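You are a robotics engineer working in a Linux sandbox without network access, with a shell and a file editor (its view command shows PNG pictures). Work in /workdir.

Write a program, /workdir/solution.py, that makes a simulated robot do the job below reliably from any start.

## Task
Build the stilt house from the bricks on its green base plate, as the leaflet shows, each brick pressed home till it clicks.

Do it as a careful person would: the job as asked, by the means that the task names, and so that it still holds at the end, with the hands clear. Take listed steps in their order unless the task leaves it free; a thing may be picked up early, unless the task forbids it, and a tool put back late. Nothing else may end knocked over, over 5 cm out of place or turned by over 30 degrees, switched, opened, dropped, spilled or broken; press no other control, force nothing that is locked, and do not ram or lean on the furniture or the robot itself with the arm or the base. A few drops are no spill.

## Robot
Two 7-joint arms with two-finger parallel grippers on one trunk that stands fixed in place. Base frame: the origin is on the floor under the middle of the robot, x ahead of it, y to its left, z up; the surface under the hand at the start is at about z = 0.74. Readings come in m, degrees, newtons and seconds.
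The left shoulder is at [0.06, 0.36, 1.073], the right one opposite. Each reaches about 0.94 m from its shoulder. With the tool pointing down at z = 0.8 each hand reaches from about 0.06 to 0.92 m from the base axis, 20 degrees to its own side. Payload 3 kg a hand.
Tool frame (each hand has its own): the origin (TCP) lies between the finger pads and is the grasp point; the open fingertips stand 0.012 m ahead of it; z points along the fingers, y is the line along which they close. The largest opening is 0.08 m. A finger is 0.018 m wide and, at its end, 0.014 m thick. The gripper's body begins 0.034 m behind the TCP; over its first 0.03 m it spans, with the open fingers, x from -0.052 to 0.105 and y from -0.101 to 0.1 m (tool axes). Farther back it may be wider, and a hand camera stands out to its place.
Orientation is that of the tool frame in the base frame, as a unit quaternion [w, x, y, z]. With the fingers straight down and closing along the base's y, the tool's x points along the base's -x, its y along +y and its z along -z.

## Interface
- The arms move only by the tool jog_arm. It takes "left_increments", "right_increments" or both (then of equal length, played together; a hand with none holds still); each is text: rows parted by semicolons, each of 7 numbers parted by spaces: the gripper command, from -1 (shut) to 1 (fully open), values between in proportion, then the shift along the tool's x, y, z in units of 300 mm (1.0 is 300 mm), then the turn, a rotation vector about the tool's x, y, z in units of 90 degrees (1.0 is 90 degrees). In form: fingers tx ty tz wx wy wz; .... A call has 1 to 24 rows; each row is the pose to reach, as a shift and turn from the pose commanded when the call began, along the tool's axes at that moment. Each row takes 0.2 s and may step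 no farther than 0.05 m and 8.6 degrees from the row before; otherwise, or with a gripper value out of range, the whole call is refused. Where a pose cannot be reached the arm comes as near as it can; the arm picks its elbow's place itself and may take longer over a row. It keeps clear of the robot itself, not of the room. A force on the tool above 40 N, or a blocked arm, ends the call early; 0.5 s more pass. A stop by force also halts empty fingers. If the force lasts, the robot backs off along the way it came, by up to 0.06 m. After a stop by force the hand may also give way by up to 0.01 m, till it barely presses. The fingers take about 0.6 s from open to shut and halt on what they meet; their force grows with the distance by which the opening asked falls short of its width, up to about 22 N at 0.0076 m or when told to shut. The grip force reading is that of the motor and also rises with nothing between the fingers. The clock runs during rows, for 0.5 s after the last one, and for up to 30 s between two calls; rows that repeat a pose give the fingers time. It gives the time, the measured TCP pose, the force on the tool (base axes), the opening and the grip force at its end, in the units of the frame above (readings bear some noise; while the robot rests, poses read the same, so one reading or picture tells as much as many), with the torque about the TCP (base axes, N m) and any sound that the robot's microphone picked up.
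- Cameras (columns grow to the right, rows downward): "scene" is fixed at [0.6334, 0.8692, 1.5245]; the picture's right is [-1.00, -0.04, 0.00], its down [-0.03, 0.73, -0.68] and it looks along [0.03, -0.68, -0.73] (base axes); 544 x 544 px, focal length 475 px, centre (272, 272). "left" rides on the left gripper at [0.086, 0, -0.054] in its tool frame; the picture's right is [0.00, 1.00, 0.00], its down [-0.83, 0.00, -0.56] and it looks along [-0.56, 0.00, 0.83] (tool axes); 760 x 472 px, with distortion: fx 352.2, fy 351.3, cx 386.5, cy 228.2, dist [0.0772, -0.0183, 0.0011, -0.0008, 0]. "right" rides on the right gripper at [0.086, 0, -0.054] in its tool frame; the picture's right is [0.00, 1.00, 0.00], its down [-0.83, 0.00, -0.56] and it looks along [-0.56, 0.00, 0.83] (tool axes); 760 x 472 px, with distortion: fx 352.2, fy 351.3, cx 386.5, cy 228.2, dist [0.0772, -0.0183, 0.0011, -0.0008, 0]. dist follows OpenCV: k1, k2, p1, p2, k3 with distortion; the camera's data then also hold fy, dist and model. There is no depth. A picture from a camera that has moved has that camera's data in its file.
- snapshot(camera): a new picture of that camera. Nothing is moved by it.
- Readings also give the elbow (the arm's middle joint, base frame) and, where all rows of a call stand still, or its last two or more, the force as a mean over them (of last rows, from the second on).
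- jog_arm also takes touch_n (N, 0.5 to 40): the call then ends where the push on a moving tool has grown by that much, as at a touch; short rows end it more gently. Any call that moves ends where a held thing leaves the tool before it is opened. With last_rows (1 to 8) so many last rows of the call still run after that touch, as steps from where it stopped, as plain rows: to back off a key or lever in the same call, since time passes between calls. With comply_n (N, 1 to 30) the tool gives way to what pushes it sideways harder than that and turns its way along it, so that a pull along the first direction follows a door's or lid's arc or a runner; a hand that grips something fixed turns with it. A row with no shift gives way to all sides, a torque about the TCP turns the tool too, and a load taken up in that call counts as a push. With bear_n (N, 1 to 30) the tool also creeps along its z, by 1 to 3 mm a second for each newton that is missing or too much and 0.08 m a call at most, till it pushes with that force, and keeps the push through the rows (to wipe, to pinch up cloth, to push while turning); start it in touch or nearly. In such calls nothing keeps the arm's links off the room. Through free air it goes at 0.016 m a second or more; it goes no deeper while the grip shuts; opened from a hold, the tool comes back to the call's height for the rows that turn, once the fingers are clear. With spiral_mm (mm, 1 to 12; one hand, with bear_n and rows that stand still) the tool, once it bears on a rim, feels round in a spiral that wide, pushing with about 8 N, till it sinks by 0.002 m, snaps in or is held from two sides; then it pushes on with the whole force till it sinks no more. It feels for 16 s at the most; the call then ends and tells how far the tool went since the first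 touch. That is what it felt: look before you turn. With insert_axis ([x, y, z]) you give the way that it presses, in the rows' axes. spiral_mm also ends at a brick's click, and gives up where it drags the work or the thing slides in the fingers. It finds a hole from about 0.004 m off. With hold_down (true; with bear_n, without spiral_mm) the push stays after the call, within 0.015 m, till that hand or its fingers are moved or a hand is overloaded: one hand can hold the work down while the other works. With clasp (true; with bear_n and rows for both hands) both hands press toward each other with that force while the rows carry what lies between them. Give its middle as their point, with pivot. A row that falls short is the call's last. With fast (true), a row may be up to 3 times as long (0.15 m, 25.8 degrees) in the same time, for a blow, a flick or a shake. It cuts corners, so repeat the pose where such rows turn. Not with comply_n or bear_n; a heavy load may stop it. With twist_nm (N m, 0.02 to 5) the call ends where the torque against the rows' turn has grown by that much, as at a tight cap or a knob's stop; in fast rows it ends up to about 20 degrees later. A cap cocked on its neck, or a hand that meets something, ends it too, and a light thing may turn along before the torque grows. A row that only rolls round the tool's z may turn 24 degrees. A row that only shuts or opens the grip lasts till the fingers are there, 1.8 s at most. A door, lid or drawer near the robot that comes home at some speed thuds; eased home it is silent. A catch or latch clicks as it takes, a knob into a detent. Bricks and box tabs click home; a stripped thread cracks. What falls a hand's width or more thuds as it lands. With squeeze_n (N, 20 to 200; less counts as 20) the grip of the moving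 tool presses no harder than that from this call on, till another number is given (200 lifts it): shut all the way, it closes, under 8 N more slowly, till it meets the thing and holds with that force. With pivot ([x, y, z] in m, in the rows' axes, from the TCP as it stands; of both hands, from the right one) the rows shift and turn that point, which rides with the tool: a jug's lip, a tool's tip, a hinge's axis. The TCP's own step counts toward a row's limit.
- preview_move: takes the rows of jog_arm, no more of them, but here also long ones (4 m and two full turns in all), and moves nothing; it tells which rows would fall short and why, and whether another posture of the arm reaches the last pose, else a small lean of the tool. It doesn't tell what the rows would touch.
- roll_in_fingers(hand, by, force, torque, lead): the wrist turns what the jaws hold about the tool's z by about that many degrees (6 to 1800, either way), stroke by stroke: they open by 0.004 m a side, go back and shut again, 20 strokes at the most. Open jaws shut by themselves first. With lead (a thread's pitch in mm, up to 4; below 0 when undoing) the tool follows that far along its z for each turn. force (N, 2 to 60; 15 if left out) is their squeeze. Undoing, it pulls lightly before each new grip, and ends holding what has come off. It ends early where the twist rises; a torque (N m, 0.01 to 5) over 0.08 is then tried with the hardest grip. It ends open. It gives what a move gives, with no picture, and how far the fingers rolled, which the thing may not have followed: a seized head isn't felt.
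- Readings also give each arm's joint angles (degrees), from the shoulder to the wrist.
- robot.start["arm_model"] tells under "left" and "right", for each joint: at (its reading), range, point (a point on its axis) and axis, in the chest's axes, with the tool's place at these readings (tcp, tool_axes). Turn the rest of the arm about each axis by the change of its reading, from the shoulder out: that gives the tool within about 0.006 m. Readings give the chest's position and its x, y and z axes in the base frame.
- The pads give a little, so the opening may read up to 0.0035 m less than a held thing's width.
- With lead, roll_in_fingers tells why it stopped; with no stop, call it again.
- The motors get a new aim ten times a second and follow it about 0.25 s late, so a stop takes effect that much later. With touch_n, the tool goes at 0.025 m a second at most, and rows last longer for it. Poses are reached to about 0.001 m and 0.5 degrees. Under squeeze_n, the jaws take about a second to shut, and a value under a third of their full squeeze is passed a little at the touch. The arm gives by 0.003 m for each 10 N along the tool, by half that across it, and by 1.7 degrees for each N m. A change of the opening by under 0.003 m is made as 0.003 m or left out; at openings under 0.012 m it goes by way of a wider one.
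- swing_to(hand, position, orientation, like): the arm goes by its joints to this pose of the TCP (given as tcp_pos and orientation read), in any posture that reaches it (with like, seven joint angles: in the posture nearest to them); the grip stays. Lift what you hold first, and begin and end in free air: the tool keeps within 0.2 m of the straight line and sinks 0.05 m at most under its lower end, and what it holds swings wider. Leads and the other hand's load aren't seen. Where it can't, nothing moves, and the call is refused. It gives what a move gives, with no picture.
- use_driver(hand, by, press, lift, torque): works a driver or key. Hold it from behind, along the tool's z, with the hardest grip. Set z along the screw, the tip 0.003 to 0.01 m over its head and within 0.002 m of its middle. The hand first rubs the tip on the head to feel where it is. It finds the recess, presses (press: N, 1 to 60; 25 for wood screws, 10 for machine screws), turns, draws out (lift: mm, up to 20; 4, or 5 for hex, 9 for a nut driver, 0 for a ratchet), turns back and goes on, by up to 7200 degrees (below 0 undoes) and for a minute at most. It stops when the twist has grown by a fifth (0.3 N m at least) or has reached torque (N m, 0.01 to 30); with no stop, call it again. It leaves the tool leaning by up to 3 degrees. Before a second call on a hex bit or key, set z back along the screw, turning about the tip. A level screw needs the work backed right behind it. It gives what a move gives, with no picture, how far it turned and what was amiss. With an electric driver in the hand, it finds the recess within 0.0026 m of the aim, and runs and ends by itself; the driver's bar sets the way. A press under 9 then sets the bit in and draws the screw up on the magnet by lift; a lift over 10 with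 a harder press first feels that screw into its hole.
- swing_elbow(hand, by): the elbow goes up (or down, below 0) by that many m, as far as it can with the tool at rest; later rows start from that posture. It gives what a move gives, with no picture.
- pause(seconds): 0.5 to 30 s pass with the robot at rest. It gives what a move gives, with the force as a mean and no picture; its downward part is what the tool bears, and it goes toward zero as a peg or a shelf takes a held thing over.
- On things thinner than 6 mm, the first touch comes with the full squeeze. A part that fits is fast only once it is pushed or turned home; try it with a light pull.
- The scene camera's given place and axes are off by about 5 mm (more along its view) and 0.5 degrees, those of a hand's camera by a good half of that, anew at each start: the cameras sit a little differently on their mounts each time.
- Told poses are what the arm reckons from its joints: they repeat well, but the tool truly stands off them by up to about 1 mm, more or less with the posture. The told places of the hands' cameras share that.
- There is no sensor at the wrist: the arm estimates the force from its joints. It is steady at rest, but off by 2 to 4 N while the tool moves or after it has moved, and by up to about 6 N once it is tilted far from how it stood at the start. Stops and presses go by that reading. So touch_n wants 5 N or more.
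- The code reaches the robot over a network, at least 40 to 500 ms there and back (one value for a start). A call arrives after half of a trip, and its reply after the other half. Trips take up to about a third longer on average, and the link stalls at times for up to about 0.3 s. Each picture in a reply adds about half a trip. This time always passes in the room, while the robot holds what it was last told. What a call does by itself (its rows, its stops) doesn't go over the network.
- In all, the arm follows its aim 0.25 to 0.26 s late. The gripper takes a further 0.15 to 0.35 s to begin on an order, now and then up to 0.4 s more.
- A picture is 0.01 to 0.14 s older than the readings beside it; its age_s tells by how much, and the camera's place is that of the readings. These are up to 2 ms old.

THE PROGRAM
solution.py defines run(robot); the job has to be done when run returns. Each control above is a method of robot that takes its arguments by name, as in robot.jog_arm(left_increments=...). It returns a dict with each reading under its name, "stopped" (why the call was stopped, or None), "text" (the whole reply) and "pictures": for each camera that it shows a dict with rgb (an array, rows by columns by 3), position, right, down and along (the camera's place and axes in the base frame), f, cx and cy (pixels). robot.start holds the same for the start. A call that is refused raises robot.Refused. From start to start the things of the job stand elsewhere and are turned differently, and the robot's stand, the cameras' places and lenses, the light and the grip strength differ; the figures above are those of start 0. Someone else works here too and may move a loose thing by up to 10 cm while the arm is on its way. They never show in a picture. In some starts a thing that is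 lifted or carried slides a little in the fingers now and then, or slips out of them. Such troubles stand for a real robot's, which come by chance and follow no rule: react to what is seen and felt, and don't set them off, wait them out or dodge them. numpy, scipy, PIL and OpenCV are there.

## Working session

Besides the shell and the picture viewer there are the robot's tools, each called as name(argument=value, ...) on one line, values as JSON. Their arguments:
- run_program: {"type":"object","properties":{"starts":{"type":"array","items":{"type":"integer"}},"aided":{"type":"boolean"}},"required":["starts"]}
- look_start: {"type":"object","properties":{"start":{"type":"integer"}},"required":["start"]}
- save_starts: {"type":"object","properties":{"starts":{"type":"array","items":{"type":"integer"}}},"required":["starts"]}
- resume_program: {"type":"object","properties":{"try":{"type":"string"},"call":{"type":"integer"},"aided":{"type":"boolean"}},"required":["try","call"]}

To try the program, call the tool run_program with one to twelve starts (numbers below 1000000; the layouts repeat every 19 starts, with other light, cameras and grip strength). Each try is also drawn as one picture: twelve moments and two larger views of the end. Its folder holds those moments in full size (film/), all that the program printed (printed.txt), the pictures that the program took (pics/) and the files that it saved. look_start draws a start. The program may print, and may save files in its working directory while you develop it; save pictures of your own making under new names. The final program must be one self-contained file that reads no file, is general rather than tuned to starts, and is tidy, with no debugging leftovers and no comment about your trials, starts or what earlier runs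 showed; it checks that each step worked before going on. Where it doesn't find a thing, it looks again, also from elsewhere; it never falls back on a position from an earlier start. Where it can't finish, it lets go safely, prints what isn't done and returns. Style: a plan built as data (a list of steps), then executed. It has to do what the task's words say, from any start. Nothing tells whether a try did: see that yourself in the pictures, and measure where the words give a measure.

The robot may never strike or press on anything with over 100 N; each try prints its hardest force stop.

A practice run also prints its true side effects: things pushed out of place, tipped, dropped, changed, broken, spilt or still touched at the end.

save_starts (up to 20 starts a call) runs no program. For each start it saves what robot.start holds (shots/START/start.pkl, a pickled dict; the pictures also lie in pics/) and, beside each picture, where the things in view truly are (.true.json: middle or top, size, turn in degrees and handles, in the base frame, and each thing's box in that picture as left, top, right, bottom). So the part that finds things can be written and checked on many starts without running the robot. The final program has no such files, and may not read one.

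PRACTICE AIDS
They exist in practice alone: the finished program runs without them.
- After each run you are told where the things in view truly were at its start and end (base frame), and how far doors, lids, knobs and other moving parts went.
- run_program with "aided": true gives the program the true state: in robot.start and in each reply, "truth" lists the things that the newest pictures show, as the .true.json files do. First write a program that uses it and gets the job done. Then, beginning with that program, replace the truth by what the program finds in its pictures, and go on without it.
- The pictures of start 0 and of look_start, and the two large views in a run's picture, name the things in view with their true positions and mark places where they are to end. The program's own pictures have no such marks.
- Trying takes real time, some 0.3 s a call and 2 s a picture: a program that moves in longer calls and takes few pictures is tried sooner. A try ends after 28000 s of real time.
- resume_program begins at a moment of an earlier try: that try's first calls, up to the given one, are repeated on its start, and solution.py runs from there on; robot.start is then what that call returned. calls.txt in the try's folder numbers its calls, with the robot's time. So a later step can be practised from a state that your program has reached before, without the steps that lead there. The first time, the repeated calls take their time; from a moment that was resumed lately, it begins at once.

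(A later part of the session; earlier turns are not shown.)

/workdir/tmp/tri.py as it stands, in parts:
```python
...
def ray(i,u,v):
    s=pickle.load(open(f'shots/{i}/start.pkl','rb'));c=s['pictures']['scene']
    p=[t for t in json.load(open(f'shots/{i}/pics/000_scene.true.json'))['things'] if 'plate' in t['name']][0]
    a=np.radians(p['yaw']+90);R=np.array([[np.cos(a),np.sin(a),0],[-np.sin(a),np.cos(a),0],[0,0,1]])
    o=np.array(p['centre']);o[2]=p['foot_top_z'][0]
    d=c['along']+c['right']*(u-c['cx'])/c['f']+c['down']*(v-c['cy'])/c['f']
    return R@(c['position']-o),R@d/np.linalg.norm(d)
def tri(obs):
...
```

```bash
cd /workdir && cat runs/003*/printed.txt | cut -c1-600
```

```text
over 2.1 [0.6467, 0.5431, 0.8499] [0.001, -0.052, 0.999, -0.003] F [1.7, 0.4, 0.9] T [-0.07, 0.32, -0.1] op 0.052 0.0 stop None [] []
near 3.8 [0.6474, 0.5435, 0.8008] [0.001, -0.052, 0.999, 0.003] F [0.6, -0.1, 1.5] T [0.01, 0.1, -0.2] op 0.052 0.0 stop None [] []
down 5.2 [0.6471, 0.5421, 0.7703] [-0.003, -0.052, 0.999, -0.001] F [0.4, -0.3, 1.5] T [-0.1, 0.03, -0.22] op 0.052 0.1 stop None [] []
shut 7.8 [0.6467, 0.5422, 0.7694] [-0.004, -0.052, 0.999, -0.001] F [1.6, 0.0, 1.4] T [0.09, 0.18, -0.23] op 0.0306 21.8 stop None [] []
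lift 9.5 [0.6467, 0.5437, 0.8298] [0.0, -0.052, 0.999, -0.001] F [1.7, -1.1, -0.5] T [0.2, 0.18, -0.14] op 0.0307 22.2 stop None [] []
[{'name': 'green base plate', 'centre': [0.747, 0.201, 0.756], 'size': [0.16, 0.16, 0.011], 'yaw': -82.0, 'tilt': 0, 'foot_top_z': [0.751, 0.761]}, {'name': 'brown round brick', 'centre': [0.729, -0.148, 0.763], 'size': [0.032, 0.032, 0.023], 'yaw': 95.0, 'tilt': 0, 'foot_top_z': [0.751, 0.774]}, {'name': 'brown round brick', 'centre': [0.715, 0.557, 0.763], 'size': [0.032, 0.032, 0.023], 'yaw': -85.0, 'tilt': 0, 'foot_top_z': [0.751, 0.774]}, {'name': 'brown round brick', 'centre': [0.648, 0.545, 0.823], 'size': [0.032, 0.032, 0.023], 'yaw': -84.0, 'tilt': 0, 'foot_top_z': [0.811, 0.835]}, {'
carry 12.3 [0.7749, 0.2373, 0.8358] [0.003, -0.068, 0.998, 0.003] F [1.3, -1.0, -0.6] T [0.04, 0.12, -0.08] op 0.0306 21.9 stop None [] []
hover 13.4 [0.774, 0.2372, 0.791] [-0.002, -0.072, 0.997, -0.002] F [0.8, -0.9, 0.6] T [0.12, 0.1, 0.05] op 0.0306 21.8 stop None [] []
hover 14.9 [0.7742, 0.2372, 0.7848] [0.001, -0.072, 0.997, 0.001] F [2.3, 1.2, 0.3] T [-0.01, 0.48, -0.03] op 0.0306 21.5 stop None [] []
step 16.3 [0.775, 0.2366, 0.784] [0.002, -0.072, 0.997, 0.003] F [0.9, 0.9, 1.1] T [0.02, 0.01, 0.01] op 0.0306 21.7 stop None [] []
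step 17.9 [0.775, 0.2367, 0.783] [0.002, -0.072, 0.997, 0.003] F [1.4, 0.9, 1.3] T [-0.09, 0.19, -0.2] op 0.0306 21.9 stop None [] []
step 19.3 [0.7748, 0.2366, 0.7818] [0.002, -0.072, 0.997, 0.003] F [1.7, -0.8, 2.0] T [0.12, 0.16, -0.04] op 0.0306 22.6 stop None [] []
step 20.7 [0.7749, 0.2366, 0.7811] [0.002, -0.072, 0.997, 0.003] F [0.8, 0.2, 2.6] T [-0.08, 0.2, -0.14] op 0.0306 22.3 stop None [] []
step 22.1 [0.775, 0.2367, 0.7801] [0.002, -0.072, 0.997, 0.003] F [0.0, 0.0, 2.1] T [-0.03, -0.03, -0.11] op 0.0306 21.4 stop None [] []
step 23.5 [0.7751, 0.2367, 0.7801] [0.002, -0.072, 0.997, 0.002] F [0.0, -0.1, 4.5] T [-0.04, 0.0, -0.11] op 0.0306 22.0 stop None [] []
step 24.9 [0.7752, 0.2367, 0.7801] [0.002, -0.072, 0.997, 0.002] F [-1.1, 0.2, 6.4] T [-0.05, 0.04, -0.12] op 0.0306 21.9 stop None [] []
step 26.3 [0.7753, 0.2367, 0.78] [0.002, -0.072, 0.997, 0.002] F [-1.9, 0.7, 8.1] T [-0.04, 0.07, -0.13] op 0.0306 21.8 stop None [] []
step 27.7 [0.7752, 0.2367, 0.78] [0.003, -0.072, 0.997, 0.002] F [0.2, 0.5, 9.1] T [-0.07, 0.04, -0.11] op 0.0306 22.1 stop None [] []
step 29.1 [0.7753, 0.2366, 0.78] [0.003, -0.072, 0.997, 0.001] F [-0.5, 0.6, 10.6] T [-0.08, 0.07, -0.12] op 0.0307 21.7 stop None [] []
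step 30.5 [0.7753, 0.2367, 0.7799] [0.003, -0.071, 0.997, 0.001] F [-2.6, 0.9, 12.8] T [-0.13, -0.04, -0.13] op 0.0307 22.0 stop None [] []
step 31.9 [0.7755, 0.2367, 0.7801] [0.003, -0.071, 0.997, -0.001] F [-4.0, 1.9, 15.3] T [-0.23, -0.03, -0.19] op 0.0307 21.5 stop None [] []
step 33.3 [0.7759, 0.2366, 0.7801] [0.003, -0.071, 0.997, -0.001] F [-4.5, 1.9, 17.3] T [-0.25, -0.02, -0.2] op 0.0307 21.8 stop None [] []
step 34.7 [0.7765, 0.2366, 0.7801] [0.003, -0.071, 0.997, -0.001] F [-5.2, 2.0, 18.0] T [-0.27, -0.01, -0.16] op 0.0307 22.5 stop None [] []
step 36.1 [0.7766, 0.2367, 0.78] [0.005, -0.071, 0.997, -0.002] F [-1.4, 0.3, 16.9] T [-0.2, 0.04, -0.18] op 0.0307 21.9 stop None [] []
step 37.5 [0.7767, 0.2366, 0.78] [0.005, -0.071, 0.997, -0.002] F [-4.2, 2.3, 19.8] T [-0.28, -0.04, -0.15] op 0.0307 22.3 stop None [] []
bear 40.5 [0.7787, 0.2361, 0.7771] [0.008, -0.071, 0.997, 0.0] F [-1.6, 1.1, 24.4] T [-0.06, -0.17, -0.05] op 0.0307 22.3 stop None [] []
[{'name': 'green base plate', 'centre': [0.748, 0.2, 0.756], 'size': [0.16, 0.16, 0.011], 'yaw': -82.0, 'tilt': 0, 'foot_top_z': [0.751, 0.761]}, {'name': 'brown round brick', 'centre': [0.729, -0.148, 0.763], 'size': [0.032, 0.032, 0.023], 'yaw': 95.0, 'tilt': 0, 'foot_top_z': [0.751, 0.774]}, {'name': 'brown round brick', 'centre': [0.715, 0.557, 0.763], 'size': [0.032, 0.032, 0.023], 'yaw': -85.0, 'tilt': 0, 'foot_top_z': [0.751, 0.774]}, {'name': 'brown round brick', 'centre': [0.779, 0.237, 0.771], 'size': [0.032, 0.032, 0.023], 'yaw': -81.0, 'tilt': 8, 'foot_top_z': [0.757, 0.785]}, {'na
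open 43.4 [0.7789, 0.2362, 0.7771] [0.008, -0.071, 0.997, 0.0] F [0.7, 0.9, 2.2] T [-0.14, -0.05, -0.04] op 0.0437 0.0 stop None [] []
up 44.7 [0.7706, 0.2381, 0.8222] [-0.006, -0.067, 0.998, 0.0] F [1.3, -0.5, 2.7] T [-0.12, 0.15, -0.08] op 0.0437 0.0 stop None [] []
[{'name': 'green base plate', 'centre': [0.748, 0.2, 0.756], 'size': [0.16, 0.16, 0.011], 'yaw': -82.0, 'tilt': 0, 'foot_top_z': [0.751, 0.761]}, {'name': 'brown round brick', 'centre': [0.729, -0.148, 0.763], 'size': [0.032, 0.032, 0.023], 'yaw': 95.0, 'tilt': 0, 'foot_top_z': [0.751, 0.774]}, {'name': 'brown round brick', 'centre': [0.715, 0.557, 0.763], 'size': [0.032, 0.032, 0.023], 'yaw': -85.0, 'tilt': 0, 'foot_top_z': [0.751, 0.774]}, {'name': 'brown round brick', 'centre': [0.78, 0.237, 0.771], 'size': [0.032, 0.032, 0.023], 'yaw': -81.0, 'tilt': 8, 'foot_top_z': [0.757, 0.785]}, {'nam
over 47.6 [0.7139, 0.5557, 0.8507] [-0.002, -0.044, 0.999, -0.002] F [1.8, 0.3, 0.3] T [0.06, 0.13, -0.11] op 0.0517 0.0 stop None [] []
near 49.2 [0.7152, 0.5581, 0.8007] [0.001, -0.045, 0.999, 0.004] F [0.2, -1.4, 2.2] T [0.2, 0.0, -0.02] op 0.0517 0.1 stop None [] []
down 50.9 [0.7145, 0.5566, 0.7687] [0.001, -0.045, 0.999, -0.001] F [1.3, 1.0, 2.8] T [-0.16, 0.13, -0.13] op 0.0517 0.1 stop None [] []
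shut 53.1 [0.7146, 0.5565, 0.7689] [0.001, -0.045, 0.999, 0.0] F [1.2, 0.9, 3.0] T [-0.15, 0.12, -0.13] op 0.0307 22.6 stop None [] []
lift 54.8 [0.7151, 0.5572, 0.8298] [0.0, -0.045, 0.999, -0.001] F [1.0, -0.1, 0.5] T [-0.01, 0.05, -0.24] op 0.0307 22.2 stop None [] []
[{'name': 'green base plate', 'centre': [0.748, 0.2, 0.756], 'size': [0.16, 0.16, 0.011], 'yaw': -82.0, 'tilt': 0, 'foot_top_z': [0.751, 0.761]}, {'name': 'brown round brick', 'centre': [0.729, -0.148, 0.763], 'size': [0.032, 0.032, 0.023], 'yaw': 95.0, 'tilt': 0, 'foot_top_z': [0.751, 0.774]}, {'name': 'brown round brick', 'centre': [0.715, 0.558, 0.824], 'size': [0.032, 0.032, 0.023], 'yaw': -86.0, 'tilt': 0, 'foot_top_z': [0.813, 0.836]}, {'name': 'brown round brick', 'centre': [0.78, 0.237, 0.771], 'size': [0.032, 0.032, 0.023], 'yaw': -81.0, 'tilt': 8, 'foot_top_z': [0.757, 0.785]}, {'nam
carry 58.0 [0.7836, 0.1744, 0.8369] [0.002, -0.066, 0.998, -0.002] F [0.7, 0.7, 0.1] T [-0.08, 0.1, -0.11] op 0.0307 21.7 stop None [] []
hover 59.4 [0.7849, 0.175, 0.7915] [-0.002, -0.071, 0.997, 0.002] F [2.9, 0.5, 1.3] T [-0.13, 0.19, -0.15] op 0.0307 21.5 stop None [] []
hover 60.9 [0.7848, 0.1751, 0.7841] [-0.002, -0.071, 0.998, -0.002] F [1.2, 1.2, 2.7] T [-0.14, 0.16, -0.09] op 0.0307 21.7 stop None [] []
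touch 62.4 [0.7861, 0.1749, 0.7796] [0.002, -0.068, 0.998, 0.0] F [0.3, -0.3, 1.3] T [0.04, 0.15, 0.01] op 0.0307 22.2 stop stopped in row 1 (left hand): the force on the tool changed by as much as was asked; the commanded pose now lies on the row's line, as far along as the tool got ["stopped in row 1 (left hand): the force on the tool changed by as much as was asked; the commanded pose now lies on the row's line, as far along as the tool got"] ['stopped in row 1 (left hand)']
spiral 79.8 [0.786, 0.1752, 0.7795] [0.004, -0.069, 0.998, -0.003] F [-1.7, -0.7, 9.7] T [-0.17, -0.12, -0.16] op 0.0307 22.0 stop None ['the left tool went since the first touch: [0.0001, 0.0004, -0.0001]'] ['the left tool went since the first touch']
[{'name': 'green base plate', 'centre': [0.749, 0.2, 0.756], 'size': [0.16, 0.16, 0.011], 'yaw': -82.0, 'tilt': 0, 'foot_top_z': [0.751, 0.761]}, {'name': 'brown round brick', 'centre': [0.729, -0.148, 0.763], 'size': [0.032, 0.032, 0.023], 'yaw': 95.0, 'tilt': 0, 'foot_top_z': [0.751, 0.774]}, {'name': 'brown round brick', 'centre': [0.787, 0.176, 0.773], 'size': [0.032, 0.032, 0.023], 'yaw': -82.0, 'tilt': 0, 'foot_top_z': [0.761, 0.785]}, {'name': 'brown round brick', 'centre': [0.78, 0.237, 0.771], 'size': [0.032, 0.032, 0.023], 'yaw': -81.0, 'tilt': 8, 'foot_top_z': [0.757, 0.785]}, {'nam
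open 82.4 [0.7858, 0.1753, 0.7795] [0.004, -0.069, 0.998, -0.003] F [0.9, 0.4, -0.1] T [-0.08, -0.02, -0.22] op 0.0437 0.0 stop None [] []
up 83.6 [0.7847, 0.1766, 0.8306] [-0.004, -0.07, 0.998, 0.004] F [1.8, 0.1, 0.5] T [0.11, 0.14, -0.32] op 0.0437 0.1 stop None [] []
[{'name': 'green base plate', 'centre': [0.749, 0.2, 0.756], 'size': [0.16, 0.16, 0.011], 'yaw': -82.0, 'tilt': 0, 'foot_top_z': [0.751, 0.761]}, {'name': 'brown round brick', 'centre': [0.729, -0.148, 0.763], 'size': [0.032, 0.032, 0.023], 'yaw': 95.0, 'tilt': 0, 'foot_top_z': [0.751, 0.774]}, {'name': 'brown round brick', 'centre': [0.788, 0.179, 0.772], 'size': [0.032, 0.032, 0.023], 'yaw': -82.0, 'tilt': 12, 'foot_top_z': [0.756, 0.788]}, {'name': 'brown round brick', 'centre': [0.78, 0.237, 0.771], 'size': [0.032, 0.032, 0.023], 'yaw': -81.0, 'tilt': 8, 'foot_top_z': [0.757, 0.785]}, {'na
ov 86.1 [0.6835, 0.1921, 0.8239] [0.001, -0.07, 0.998, -0.002] F [1.8, 0.5, 2.7] T [0.12, 0.09, -0.07] op 0.0 15.9 stop None [] []
ov 87.2 [0.6838, 0.1916, 0.779] [-0.001, -0.07, 0.998, 0.002] F [0.7, 1.6, 1.0] T [-0.08, 0.1, 0.04] op 0.0 16.5 stop None [] []
touch 88.6 [0.6835, 0.192, 0.774] [-0.001, -0.07, 0.998, 0.002] F [1.7, -0.1, 0.9] T [0.17, 0.21, -0.13] op 0.0 16.8 stop stopped in row 1 (left hand): the force on the tool changed by as much as was asked; the commanded pose now lies on the row's line, as far along as the tool got ["stopped in row 1 (left hand): the force on the tool changed by as much as was asked; the commanded pose now lies on the row's line, as far along as the tool got"] ['stopped in row 1 (left hand)']
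drag 90.0 [0.6785, 0.1911, 0.7741] [-0.001, -0.07, 0.998, 0.002] F [1.5, -0.3, -0.1] T [0.02, 0.18, -0.12] op 0.0 16.8 stop None [] []
drag 91.4 [0.674, 0.191, 0.7739] [-0.001, -0.07, 0.998, 0.002] F [3.1, -0.3, 0.8] T [0.04, 0.46, -0.04] op 0.0 16.2 stop None [] []
drag 92.8 [0.6689, 0.1895, 0.7741] [-0.001, -0.07, 0.998, 0.002] F [3.0, 1.2, 0.8] T [-0.06, 0.4, -0.03] op 0.0 16.9 stop None [] []
drag 94.4 [0.6644, 0.1895, 0.7741] [-0.001, -0.07, 0.998, 0.002] F [1.6, 0.4, 1.3] T [-0.17, 0.15, -0.18] op 0.0 16.8 stop None [] []
drag 97.4 [0.6193, 0.1828, 0.7744] [-0.001, -0.07, 0.998, 0.002] F [1.9, 0.1, 1.4] T [-0.1, 0.24, -0.09] op 0.0 16.3 stop None [] []
up 98.8 [0.6184, 0.1834, 0.8737] [0.001, -0.07, 0.998, -0.003] F [0.8, -0.8, -0.8] T [0.03, 0.17, -0.14] op 0.0 16.2 stop None [] []
[{'name': 'green base plate', 'centre': [0.739, 0.196, 0.756], 'size': [0.16, 0.16, 0.011], 'yaw': -84.0, 'tilt': 0, 'foot_top_z': [0.751, 0.761]}, {'name': 'brown round brick', 'centre': [0.729, -0.148, 0.763], 'size': [0.032, 0.032, 0.023], 'yaw': 95.0, 'tilt': 0, 'foot_top_z': [0.751, 0.774]}, {'name': 'brown round brick', 'centre': [0.778, 0.173, 0.772], 'size': [0.032, 0.032, 0.023], 'yaw': -84.0, 'tilt': 12, 'foot_top_z': [0.756, 0.788]}, {'name': 'brown round brick', 'centre': [0.772, 0.232, 0.771], 'size': [0.032, 0.032, 0.023], 'yaw': -84.0, 'tilt': 8, 'foot_top_z': [0.757, 0.785]}, {
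```

```bash
cd /workdir && cat > tmp/mont.py <<'E'
import pickle,cv2,numpy as np,sys
o=pickle.load(open(sys.argv[1],'rb'))
ims=[]
for n in sys.argv[2:]:
    im=o[n][0]['rgb'][...,::-1].copy(); cv2.putText(im,n,(5,20),0,.7,(0,255,255),2); ims.append(im)
if len(ims)%2: ims.append(ims[0]*0)
cv2.imwrite('tmp/m.png',np.vstack([np.hstack(ims[i:i+2]) for i in range(0,len(ims),2)]))
E
python3 tmp/mont.py runs/003_start0/out.pkl over3 near3 shut3 hover3 hover2 after2
```

```text
(no output)
```

View /workdir/tmp/m.png

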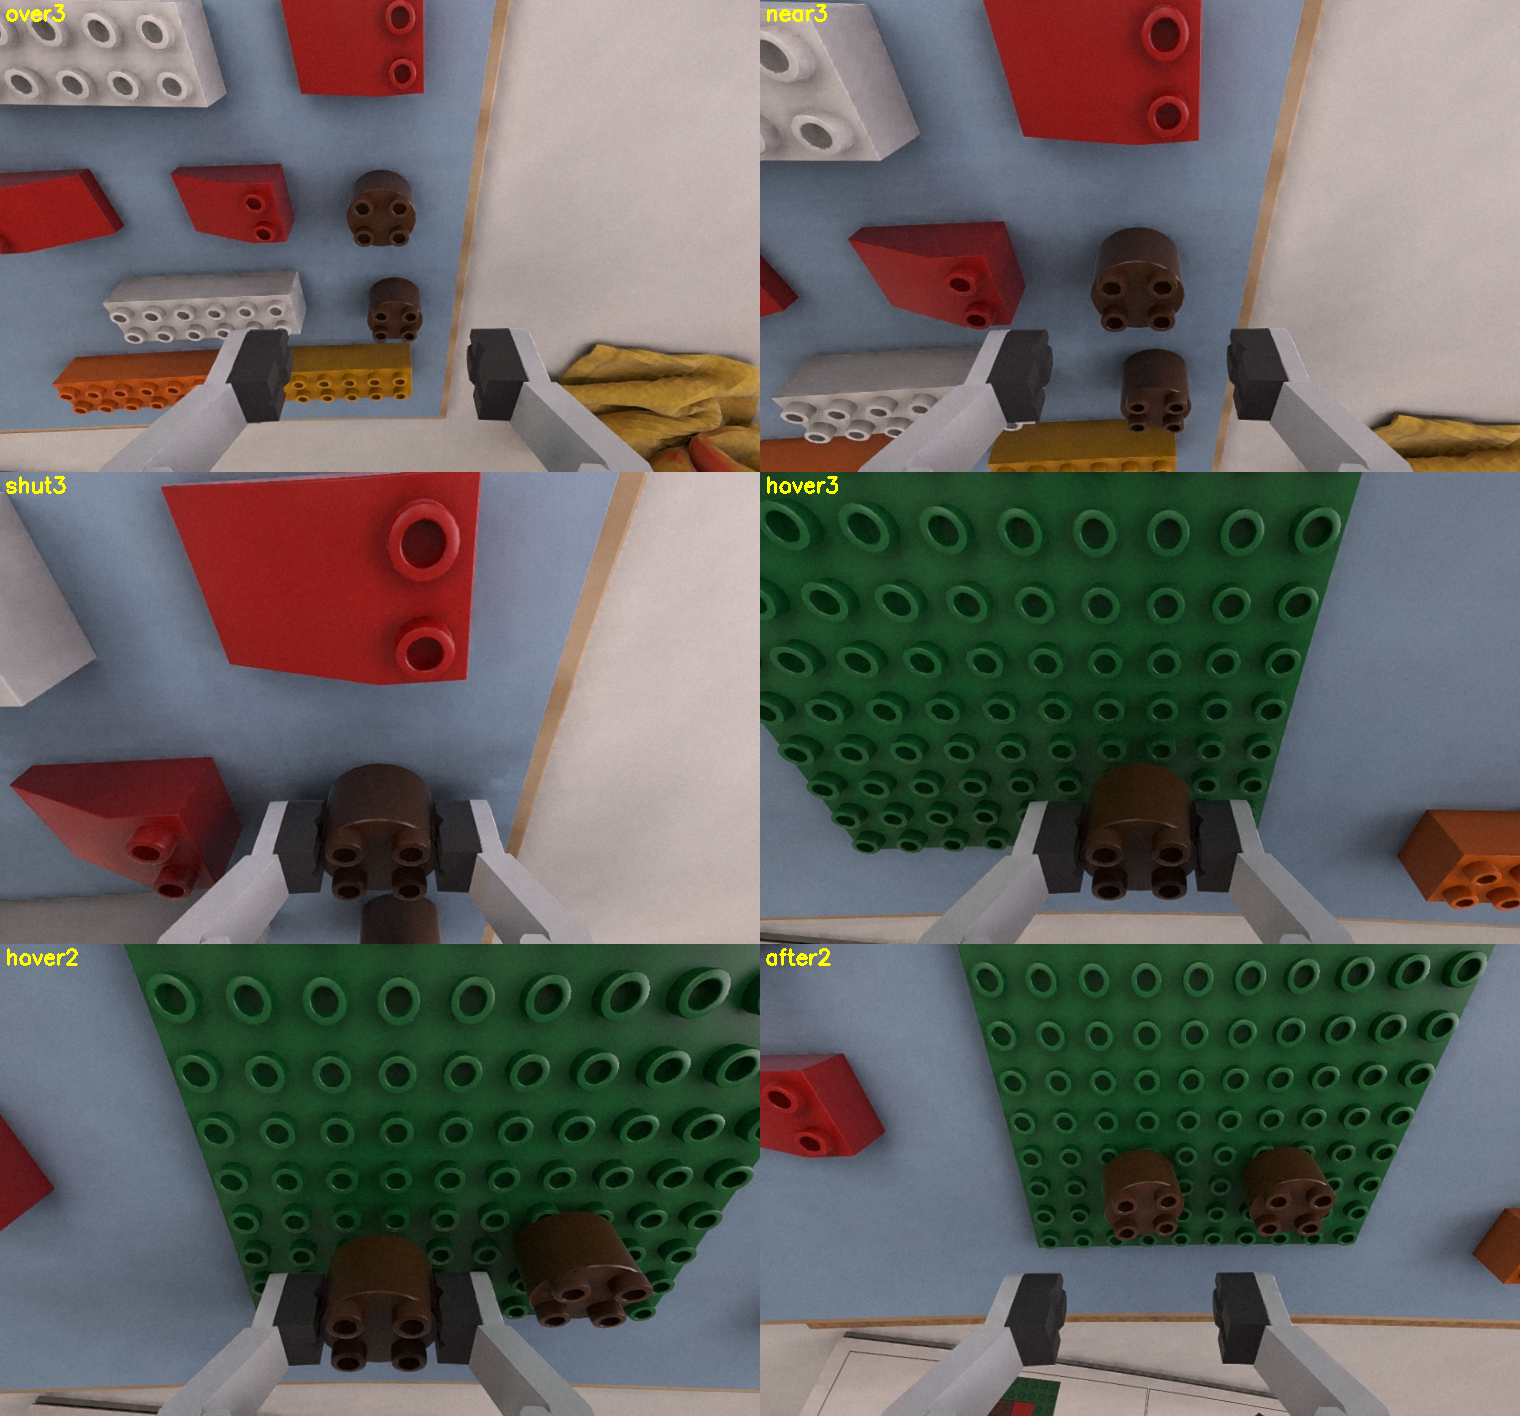

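```bash
cd /workdir && python3 -c "
import pickle,cv2,numpy as np
o=pickle.load(open('runs/003_start0/out.pkl','rb'))
def crop(n,x,y,w=200,h=150,g=1.0):
    im=o[n][0]['rgb'][y:y+h,x:x+w,::-1].astype(np.float32)*g
    return cv2.resize(np.clip(im,0,255).astype(np.uint8),None,fx=4,fy=4,interpolation=cv2.INTER_CUBIC)
cv2.imwrite('tmp/m.png',np.vstack([np.hstack([crop('hover3',280,285,g=2.2),crop('hover3',400,20,g=1.8)]),np.hstack([crop('shut3',300,10,g=1.5),crop('over3',110,220,g=1.2)])]))
"
```

```text
(no output)
```

View /workdir/tmp/m.png

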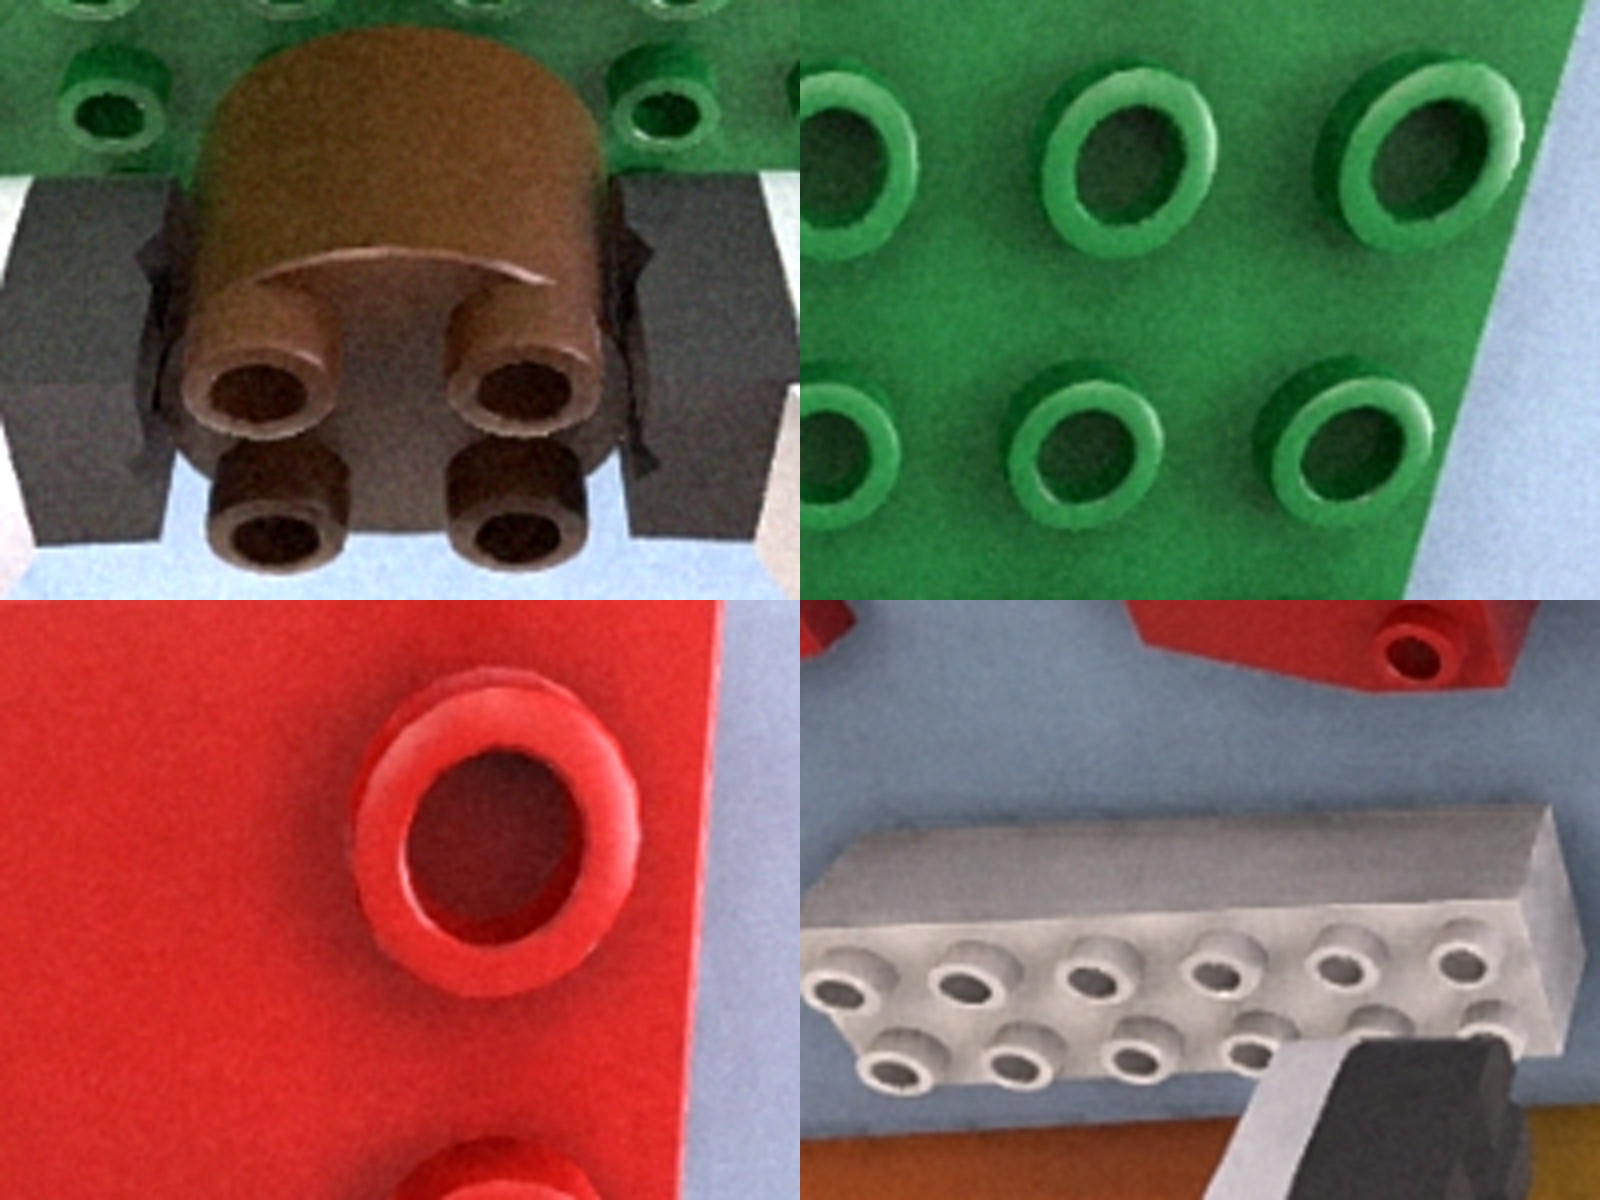

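```bash
cd /workdir && cat > dev/10_geom.py <<'E'
"""Builds the stilt house of the leaflet on its green base plate.

The hand cameras find the plate and the bricks by colour and fit their edges
and stud holes.  Each brick is lined up with the house in one picture that
shows both, set on the studs and pressed till it clicks.
"""
import itertools
from collections import namedtuple

import cv2
import numpy as np
from scipy.optimize import least_squares
from scipy.spatial import ConvexHull
from scipy.spatial.transform import Rotation


# ---------------------------------------------------------------- poses (4 x 4)

def shift(x=0.0, y=0.0, z=0.0):
    pose = np.eye(4)
    pose[:3, 3] = x, y, z
    return pose


def turn(x=0.0, y=0.0, z=0.0):
    """A rotation vector, in degrees, as a pose."""
    pose = np.eye(4)
    pose[:3, :3] = cv2.Rodrigues(np.radians([x, y, z]))[0]
    return pose


def from_vector(vector):
    return shift(*vector[:3]) @ turn(*vector[3:])


def to_vector(pose):
    return np.r_[pose[:3, 3], Rotation.from_matrix(pose[:3, :3]).as_rotvec(degrees=True)]


def inverse(pose):
    return np.linalg.inv(pose)


def apply(pose, points):
    return np.asarray(points) @ pose[:3, :3].T + pose[:3, 3]


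def wrap(degrees, period=360.0):
    return (degrees + period / 2) % period - period / 2


def bearing(vector):
    return np.degrees(np.arctan2(vector[1], vector[0]))


def yaw_of(pose):
    return bearing(pose[:2, 0])


def lean_of(pose):
    return np.degrees(np.arccos(np.clip(pose[2, 2], -1, 1)))


def level(x, y, z, yaw):
    return shift(x, y, z) @ turn(z=yaw)


def gap(a, b):
    """The horizontal distance between two poses."""
    return np.linalg.norm(a[:2, 3] - b[:2, 3])


def box(xs, ys, zs):
    return np.array(list(itertools.product(xs, ys, zs)), float)


E
cat > dev/20_parts.py <<'E'
# ---------------------------------------------------------------- the kit

PITCH = 0.016
PLAY = 0.0001
BRICK_HEIGHT = 0.0192
PLATE_HEIGHT = 0.0064
LIP_HEIGHT = 0.005
STUD_HEIGHT = 0.0042
STUD_RADIUS = 0.0047
HOLE_RADIUS = 0.0030


class Solid:
    """A convex body, perhaps with hollow studs on top."""

    def __init__(self, corners, studs=()):
        self.corners = np.asarray(corners, float)
        self.studs = np.reshape(studs, (-1, 3))
        self.hull = ConvexHull(self.corners)
        self.faces = np.unique(self.hull.equations.round(7), axis=0)

    def hides(self, eye, points, slack=2e-4):
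        """Which of the points it hides from the eye (all in its own frame)."""
        rays = eye - points
        height = points @ self.faces[:, :3].T + self.faces[:, 3] + slack
        climb = rays @ self.faces[:, :3].T
        cross = -height / np.where(np.abs(climb) < 1e-12, 1e-12, climb)
        enter = np.where(climb < 0, cross, 0).max(1).clip(0)
        leave = np.where(climb >= 0, cross, 1).min(1).clip(None, 1)
        hidden = enter < leave
        if len(self.studs) and eye[2] > self.studs[0, 2]:
            top = self.studs[0, 2]
            low = np.flatnonzero(~hidden & (points[:, 2] < top - slack))
            for z in np.linspace(top - STUD_HEIGHT, top, 3):
                along = ((z - points[low, 2]) / rays[low, 2]).clip(0)
                at = points[low, :2] + rays[low, :2] * along[:, None]
                near = ((at[:, None] - self.studs[:, :2]) ** 2).sum(2).min(1)
                hidden[low] |= near < (STUD_RADIUS + slack) ** 2
        return hidden


class Part(Solid):
    """A kind of brick.  Its origin is the middle of its underside; a slope falls along x."""

    def __init__(self, name, colour, length, width=2, form="block", height=BRICK_HEIGHT):
        self.name, self.colour, self.form, self.height = name, colour, form, height
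        self.half = np.array([length, width]) * PITCH / 2 - PLAY
        self.symmetry = 360 if form == "slope" else 90 if length == width else 180
        x, y = self.half
        columns = (np.arange(length) - (length - 1) / 2) * PITCH
        rows = (np.arange(width) - (width - 1) / 2) * PITCH
        if form == "round":
            angles = np.linspace(0, 2 * np.pi, 40, endpoint=False)
            corners = [(x * np.cos(a), x * np.sin(a), z) for a in angles for z in (0, height)]
        elif form == "slope":
            side = [(-x, 0), (x, 0), (x, LIP_HEIGHT), (PITCH - x, height), (-x, height)]
            corners = [(u, v, z) for u, z in side for v in (-y, y)]
            columns = columns[:1]
        else:
            corners = box((-x, x), (-y, y), (0, height))
        super().__init__(corners, box(columns, rows, [height + STUD_HEIGHT]))
        self.edge_samples = self.sample_edges()
        angles = np.linspace(0, 2 * np.pi, 12 if len(self.studs) > 4 else 24, endpoint=False)
        ring = np.c_[np.cos(angles), np.sin(angles), 0 * angles]
        self.rims = (self.studs[:, None] + HOLE_RADIUS * ring).reshape(-1, 3)
        self.rim_tangents = np.tile(np.cross([0, 0, 1], ring), (len(self.studs), 1))

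    def sample_edges(self, spacing=0.002):
        """Points along the edges, each with its tangent and the two faces that meet there."""
        samples = []
        for i, neighbours in enumerate(self.hull.neighbors):
            for j in neighbours[neighbours > i]:
                one, other = self.hull.equations[[i, j], :3]
                if one @ other < 0.9999:
                    a, b = self.corners[np.intersect1d(*self.hull.simplices[[i, j]])]
                    length = np.linalg.norm(b - a)
                    count = max(1, int(length / spacing))
                    samples += [(a + (b - a) * (k + 0.5) / count, (b - a) / length, one, other)
                                for k in range(count)]
        return np.array(samples).transpose(1, 0, 2)

    def edges(self, eye):
        """The edge points that face the eye: points, tangents and which lie on a hole's rim."""
        points, tangents, one, other = self.edge_samples
        front = [((eye - points) * normal).sum(1) > 0 for normal in (one, other)]
        shown = (front[0] ^ front[1]) | (front[0] & ((one * other).sum(1) < 0.7))
        rims = len(self.rims) if eye[2] - self.rims[0, 2] > 0.15 * np.linalg.norm(eye) else 0
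        return (np.r_[points[shown], self.rims[:rims]],
                np.r_[tangents[shown], self.rim_tangents[:rims]],
                np.arange(shown.sum() + rims) >= shown.sum())


PLATE = Part("green base plate", "green", 10, 10, height=PLATE_HEIGHT)
STILT = Part("brown round brick", "brown", 2, form="round")
ORANGE = Part("orange two-by-six brick", "orange", 6)
YELLOW = Part("yellow two-by-six brick", "yellow", 6)
WHITE = Part("white two-by-six brick", "white", 6)
RIDGE = Part("brown two-by-six brick", "brown", 6)
SHORT_SLOPE = Part("red two-by-two sloped brick", "red", 2, form="slope")
LONG_SLOPE = Part("red two-by-three sloped brick", "red", 3, form="slope")
BRICKS = [STILT, ORANGE, YELLOW, WHITE, RIDGE, SHORT_SLOPE, LONG_SLOPE]


E
cat > dev/30_vision.py <<'E'
# ---------------------------------------------------------------- pictures

Fit = namedtuple("Fit", "pose support count")


def sample(image, pixels):
    """Bilinear samples of an image at an array of pixels (rows, columns, 2)."""
    return cv2.remap(image, pixels.astype(np.float32), None, cv2.INTER_LINEAR,
                     borderMode=cv2.BORDER_REPLICATE)


class View:
    """A picture, the pose of its camera, and the solids known to stand in front of it."""

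    def __init__(self, picture, correction=np.eye(4), blockers=()):
        self.rgb = np.asarray(picture["rgb"], np.uint8)
        self.smooth = cv2.GaussianBlur(self.rgb.astype(np.float32), (0, 0), 0.8)
        self.told = shift(*picture["position"])
        axes = np.c_[picture["right"], picture["down"], picture["along"]]
        self.told[:3, :3] = Rotation.from_matrix(axes).as_matrix()
        self.pose = self.told @ correction
        self.focal = np.array([picture["f"], picture.get("fy", picture["f"])])
        self.centre = np.array([picture["cx"], picture["cy"]])
        self.dist = np.array(picture.get("dist", np.zeros(5)), float)
        self.size = np.array(self.rgb.shape[1::-1])
        self.blockers = list(blockers)

    def project(self, points):
        local = (points - self.pose[:3, 3]) @ self.pose[:3, :3]
        x, y = np.moveaxis(local[..., :2] / local[..., 2:].clip(1e-3), -1, 0)
        k1, k2, p1, p2, k3 = self.dist
        r2 = np.minimum(x * x + y * y, 2.5)
        gain = 1 + r2 * (k1 + r2 * (k2 + r2 * k3)) + np.clip(2 * (p1 * y + p2 * x), -0.1, 0.1)
        return np.stack([x * gain + p2 * r2, y * gain + p1 * r2], -1) * self.focal + self.centre

    def rays(self, pixels):
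        flat = (np.reshape(pixels, (-1, 1, 2)) - self.centre) / self.focal
        flat = cv2.undistortPoints(flat, np.eye(3), self.dist)[:, 0]
        return np.c_[flat, np.ones(len(flat))] @ self.pose[:3, :3].T

    def on_plane(self, pixels, z):
        rays, eye = self.rays(pixels), self.pose[:3, 3]
        return eye + rays * ((z - eye[2]) / rays[:, 2:].clip(None, -1e-3))

    def inside(self, pixels, margin=3):
        return ((pixels > margin) & (pixels < self.size - 1 - margin)).all(-1)

    def sees(self, points, solids=()):
        """Which points are in the picture and behind none of the placed solids."""
        seen = self.inside(self.project(points))
        for solid, pose in self.blockers + list(solids):
            if seen.any():
                back = inverse(pose)
                seen[seen] = ~solid.hides(apply(back, self.pose[:3, 3]), apply(back, points[seen]))
        return seen

    def edges(self, parts, pose, others=()):
        """The visible edge points of an assembly, in its own frame."""
        found = []
        for part, place in parts:
            points, tangents, rim = part.edges(apply(inverse(pose @ place), self.pose[:3, 3]))
            found.append((apply(place, points), tangents @ place[:3, :3].T, rim))
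        points, tangents, rim = (np.concatenate(column) for column in zip(*found))
        solids = [(part, pose @ place) for part, place in parts] + list(others)
        seen = self.sees(apply(pose, points), solids)
        return points[seen], tangents[seen], rim[seen]

    def trace(self, edges, pose):
        """Pixels of the edge points, with unit vectors along and across (out of a hole)."""
        pixels = self.project(apply(pose, edges[0]))
        along = self.project(apply(pose, edges[0] + 1e-4 * edges[1])) - pixels
        along /= np.linalg.norm(along, axis=1, keepdims=True) + 1e-12
        return pixels, along, np.c_[-along[:, 1], along[:, 0]]

    def contrast(self, inner, outer, rim):
        """Edge strength from 0 to 1; at a rim it counts only if the hole is the darker side."""
        step = (outer - inner) / np.sqrt((outer + inner).mean(-1, keepdims=True) / 2 + 20)
        size = np.where(rim, step.sum(-1).clip(0) / np.sqrt(2), np.linalg.norm(step, axis=-1))
        return size / (size + 1.0)

    def search(self, parts, pose, offsets, others=()):
        """The best of the given offsets (poses in the assembly's frame) by edge strength."""
        edges = self.edges(parts, pose, others)
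        edges = [column[::len(column) // 700 * 4 + 1] for column in edges]
        if len(edges[0]) < 10:
            return pose
        across = self.trace(edges, pose)[2]
        poses = pose @ np.asarray(offsets)
        pixels = self.project(edges[0] @ poses[:, :3, :3].transpose(0, 2, 1) + poses[:, None, :3, 3])
        strength = self.contrast(sample(self.smooth, pixels - 2 * across),
                                 sample(self.smooth, pixels + 2 * across), edges[2])
        return poses[(strength * self.inside(pixels)).sum(1).argmax()]

    def match(self, edges, pose, reach):
        """For each edge point, the best picture edge across it: pixel, normal, offset, strength."""
        pixels, along, across = self.trace(edges, pose)
        steps = np.arange(-2 * reach - 3, 2 * reach + 4) / 2
        line = pixels[:, None] + steps[:, None] * across[:, None]
        profile = sum(sample(self.smooth, line + k * along[:, None]) for k in (-1, 0, 1)) / 3
        strength = self.contrast(profile[:, :-4], profile[:, 4:], edges[2][:, None])
        before, middle, after = strength[:, :-2], strength[:, 1:-1], strength[:, 2:]
        steps = steps[3:-3]
        peaks = middle * (middle >= before) * (middle > after)
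        best = np.arange(len(pixels)), (peaks * np.exp(-0.5 * (steps / reach) ** 2)).argmax(1)
        bend = np.minimum((before - 2 * middle + after)[best], -1e-9)
        offset = steps[best[1]] + np.clip(0.25 * (before - after)[best] / bend, -0.5, 0.5)
        return pixels, across, offset, peaks[best]

    def fit(self, parts, pose, spread, others=(), start=None, reaches=(5, 4, 3, 2, 2, 2)):
        """Fits an assembly's pose to the edges.  `spread` is how far it may be from `pose`,
        in metres and degrees about its own axes."""
        spread = np.asarray(spread, float)
        change = np.zeros(6) if start is None else to_vector(inverse(pose) @ start)
        edges = self.edges(parts, pose @ from_vector(change), others)
        if len(edges[0]) < 20:
            return Fit(pose, 0.0, 0)
        nudges = np.diag([1e-5] * 3 + [1e-2] * 3)
        for reach in reaches:
            pixels, across, offset, strength = self.match(edges, pose @ from_vector(change), reach)
            moved = [self.project(apply(pose @ from_vector(change + n), edges[0])) for n in nudges]
            slope = ((np.array(moved) - pixels) * across).sum(2).T / nudges.sum(0)
            weight = 2 * strength ** 2 / (1 + (offset / (0.15 * reach ** 2)) ** 2)
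            normal = slope.T @ (slope * weight[:, None]) + np.diag(spread ** -2)
            change += np.linalg.solve(normal, slope.T @ (weight * offset) - change / spread ** 2)
        pose = pose @ from_vector(change)
        _, _, offset, strength = self.match(edges, pose, 3)
        return Fit(pose, np.mean((np.abs(offset) < 1.2) & (strength > 0.3)), len(offset))


E
cat > dev/lib.py <<'E'
import glob, pickle, json, sys, time
for f in sorted(glob.glob('/workdir/dev/[1-8][0-9]_*.py')): exec(compile(open(f).read(), f, 'exec'))
np.set_printoptions(precision=3, suppress=True, linewidth=200)
KIND={p.name:p for p in BRICKS+[PLATE]}
def true_pose(t): return level(t['centre'][0],t['centre'][1],t['foot_top_z'][0],t['yaw'])
def mm(v): return np.r_[v[:3]*1000,v[3:]].round(2)
def draw(view, items, scale=2, gain=1.5, others=()):
    im=cv2.resize(np.clip(view.rgb[...,::-1]*gain,0,255).astype(np.uint8),None,fx=scale,fy=scale,interpolation=cv2.INTER_CUBIC)
    for parts,pose in items:
        e=view.edges(parts,pose,others)
        for p in view.project(apply(pose,e[0])):
            cv2.circle(im,tuple(np.round(((p+.5)*scale-.5)*16).astype(int)),12,(255,255,0),-1,cv2.LINE_AA,4)
    return im
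E
cat > tmp/t1.py <<'E'
exec(open('/workdir/dev/lib.py').read())
o=pickle.load(open('runs/003_start0/out.pkl','rb'))
grid=[shift(x,y) for x in np.arange(-6,7)*.001 for y in np.arange(-6,7)*.001]
ims=[]
for n in ['hover3','after3','hover2','after2','dragged','over3','near3','over2']:
    v=View(o[n][0]); items=[]
    for t in o[n][3]:
        k=KIND[t['name']]; P=true_pose(t); parts=[(k,np.eye(4))]
        if t['tilt'] or not v.inside(v.project(P[:3,3]),10): continue
        t0=time.time()
        S=v.search(parts,P,grid)
        f=v.fit(parts,P,[.005,.005,.005,1,1,3] if k is PLATE else [.005,.005,.003,.1,.1,3],start=S)
        print(n,k.name,mm(to_vector(inverse(P)@S)),mm(to_vector(inverse(P)@f.pose)),round(f.support,2),f.count,round(time.time()-t0,2))
        items.append((parts,f.pose))
    if n in('hover3','near3'): ims.append(draw(v,items))
cv2.imwrite('tmp/m.png',np.vstack(ims))
E
python3 tmp/t1.py
```

```text
hover3 green base plate [ 4. -1.  0.  0.  0.  0.] [ 4.07 -0.45 -0.2  -0.4  -0.41  0.26] 0.85 1007 0.03
hover3 brown round brick [ 3. -1.  0.  0.  0.  0.] [ 3.15  0.82 -0.79  0.04 -0.02  0.14] 0.83 158 0.01
after3 green base plate [4. 0. 0. 0. 0. 0.] [ 3.75 -0.34 -0.3  -0.38 -0.37  0.28] 0.94 1111 0.03
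after3 orange two-by-six brick [-5.  3.  0.  0.  0. -0.] [-1.85 -0.54 -2.81  0.03  0.01  0.17] 0.97 189 0.01
hover2 green base plate [ 3. -1.  0.  0.  0.  0.] [ 3.43 -0.67 -0.59 -0.45 -0.28  0.3 ] 0.76 1020 0.03
hover2 brown round brick [3. 0. 0. 0. 0. 0.] [ 3.26  0.67 -0.47 -0.01  0.   -0.23] 0.86 158 0.01
after2 green base plate [ 4. -1.  0.  0.  0.  0.] [ 4.01 -1.3  -0.55 -0.49 -0.34  0.46] 0.89 1114 0.03
dragged green base plate [ 3. -3.  0.  0.  0.  0.] [ 3.54 -0.59 -2.11 -0.37 -0.36  0.01] 0.77 1553 0.04
dragged orange two-by-six brick [-6.  6.  0.  0.  0. -0.] [-1.11 -1.47 -4.81  0.02 -0.01  0.32] 0.97 321 0.02
dragged red two-by-two sloped brick [-3.  0.  0.  0.  0.  0.] [-5.66 -2.62 -2.06  0.   -0.02  0.29] 0.89 146 0.01
dragged red two-by-two sloped brick [4. 0. 0. 0. 0. 0.] [ 5.45  1.81 -1.84 -0.01 -0.03  1.15] 0.82 158 0.01
dragged white two-by-six brick [ 6. -5.  0.  0.  0.  0.] [ 2.91 -1.46 -3.21 -0.01 -0.02  0.85] 0.98 176 0.01
dragged red two-by-three sloped brick [-5.  3.  0.  0.  0.  0.] [-2.75  1.13 -2.1  -0.01 -0.11 -0.67] 0.9 181 0.01
over3 brown round brick [ 3. -2.  0.  0.  0.  0.] [ 2.78  3.22 -4.31 -0.01 -0.    0.27] 0.97 160 0.01
over3 brown round brick [ 3. -0.  0.  0.  0.  0.] [ 3.26  1.92 -3.33 -0.01 -0.01  0.51] 0.91 160 0.01
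over3 orange two-by-six brick [-2.  1.  0.  0.  0. -0.] [-5.45 -3.19 -2.71  0.02  0.01  0.37] 0.73 322 0.02
over3 yellow two-by-six brick [ 3. -3.  0.  0.  0.  0.] [ 3.49  2.59 -3.64 -0.02 -0.    0.76] 0.81 304 0.02
over3 white two-by-six brick [3. 0. 0. 0. 0. 0.] [ 3.92  0.85 -1.16 -0.   -0.05  0.77] 0.9 326 0.02
over3 white two-by-six brick [3. 1. 0. 0. 0. 0.] [ 3.82  1.13 -0.83 -0.03 -0.1   0.51] 0.99 157 0.01
over3 red two-by-three sloped brick [3. 0. 0. 0. 0. 0.] [ 3.75  0.37 -0.93  0.   -0.12  1.33] 0.83 185 0.01
over3 red two-by-three sloped brick [0. 0. 0. 0. 0. 0.] [-2.01 -2.09 -3.2  -0.01  0.01  0.16] 0.8 92 0.01
over3 red two-by-three sloped brick [4. 0. 0. 0. 0. 0.] [ 4.26 -0.41 -0.02 -0.01 -0.07  0.42] 0.92 100 0.01
near3 brown round brick [ 3. -2.  0.  0.  0.  0.] [ 2.65  3.2  -2.75 -0.02 -0.01 -0.19] 0.95 160 0.01
near3 brown round brick [ 3. -0.  0.  0.  0.  0.] [ 3.16  2.24 -2.26 -0.02 -0.01  0.82] 0.89 160 0.01
near3 orange two-by-six brick [-4.  0.  0.  0.  0. -0.] [-2.9   0.83  0.49  0.    0.    0.68] 0.32 72 0.01
near3 yellow two-by-six brick [ 2. -3.  0.  0.  0.  0.] [ 3.29  1.06 -1.83  0.02 -0.02  0.93] 0.8 120 0.01
near3 white two-by-six brick [3. 0. 0. 0. 0. 0.] [ 3.78  0.9  -0.68 -0.02 -0.06  1.16] 0.62 316 0.02
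near3 red two-by-three sloped brick [3. 0. 0. 0. 0. 0.] [ 4.04  1.12 -1.24 -0.02 -0.07  0.91] 0.75 182 0.01
near3 red two-by-three sloped brick [4. 0. 0. 0. 0. 0.] [ 4.26 -0.28  0.59 -0.03 -0.13  0.67] 0.73 101 0.01
over2 brown round brick [3. 0. 0. 0. 0. 0.] [ 3.45  1.29 -2.85 -0.01 -0.02  0.22] 0.91 160 0.01
over2 orange two-by-six brick [-3. -1.  0.  0.  0. -0.] [-4.7  -1.57 -1.    0.02  0.14 -0.  ] 0.97 291 0.01
over2 yellow two-by-six brick [ 3. -1.  0.  0.  0.  0.] [ 4.03  0.2  -1.29  0.   -0.05  0.61] 0.92 309 0.01
over2 white two-by-six brick [4. 0. 0. 0. 0. 0.] [ 4.64  0.6  -0.39 -0.03 -0.17  0.72] 0.98 350 0.02
over2 red two-by-three sloped brick [4. 0. 0. 0. 0. 0.] [ 4.78  0.09 -1.48  0.01 -0.04  1.28] 0.8 120 0.01
```

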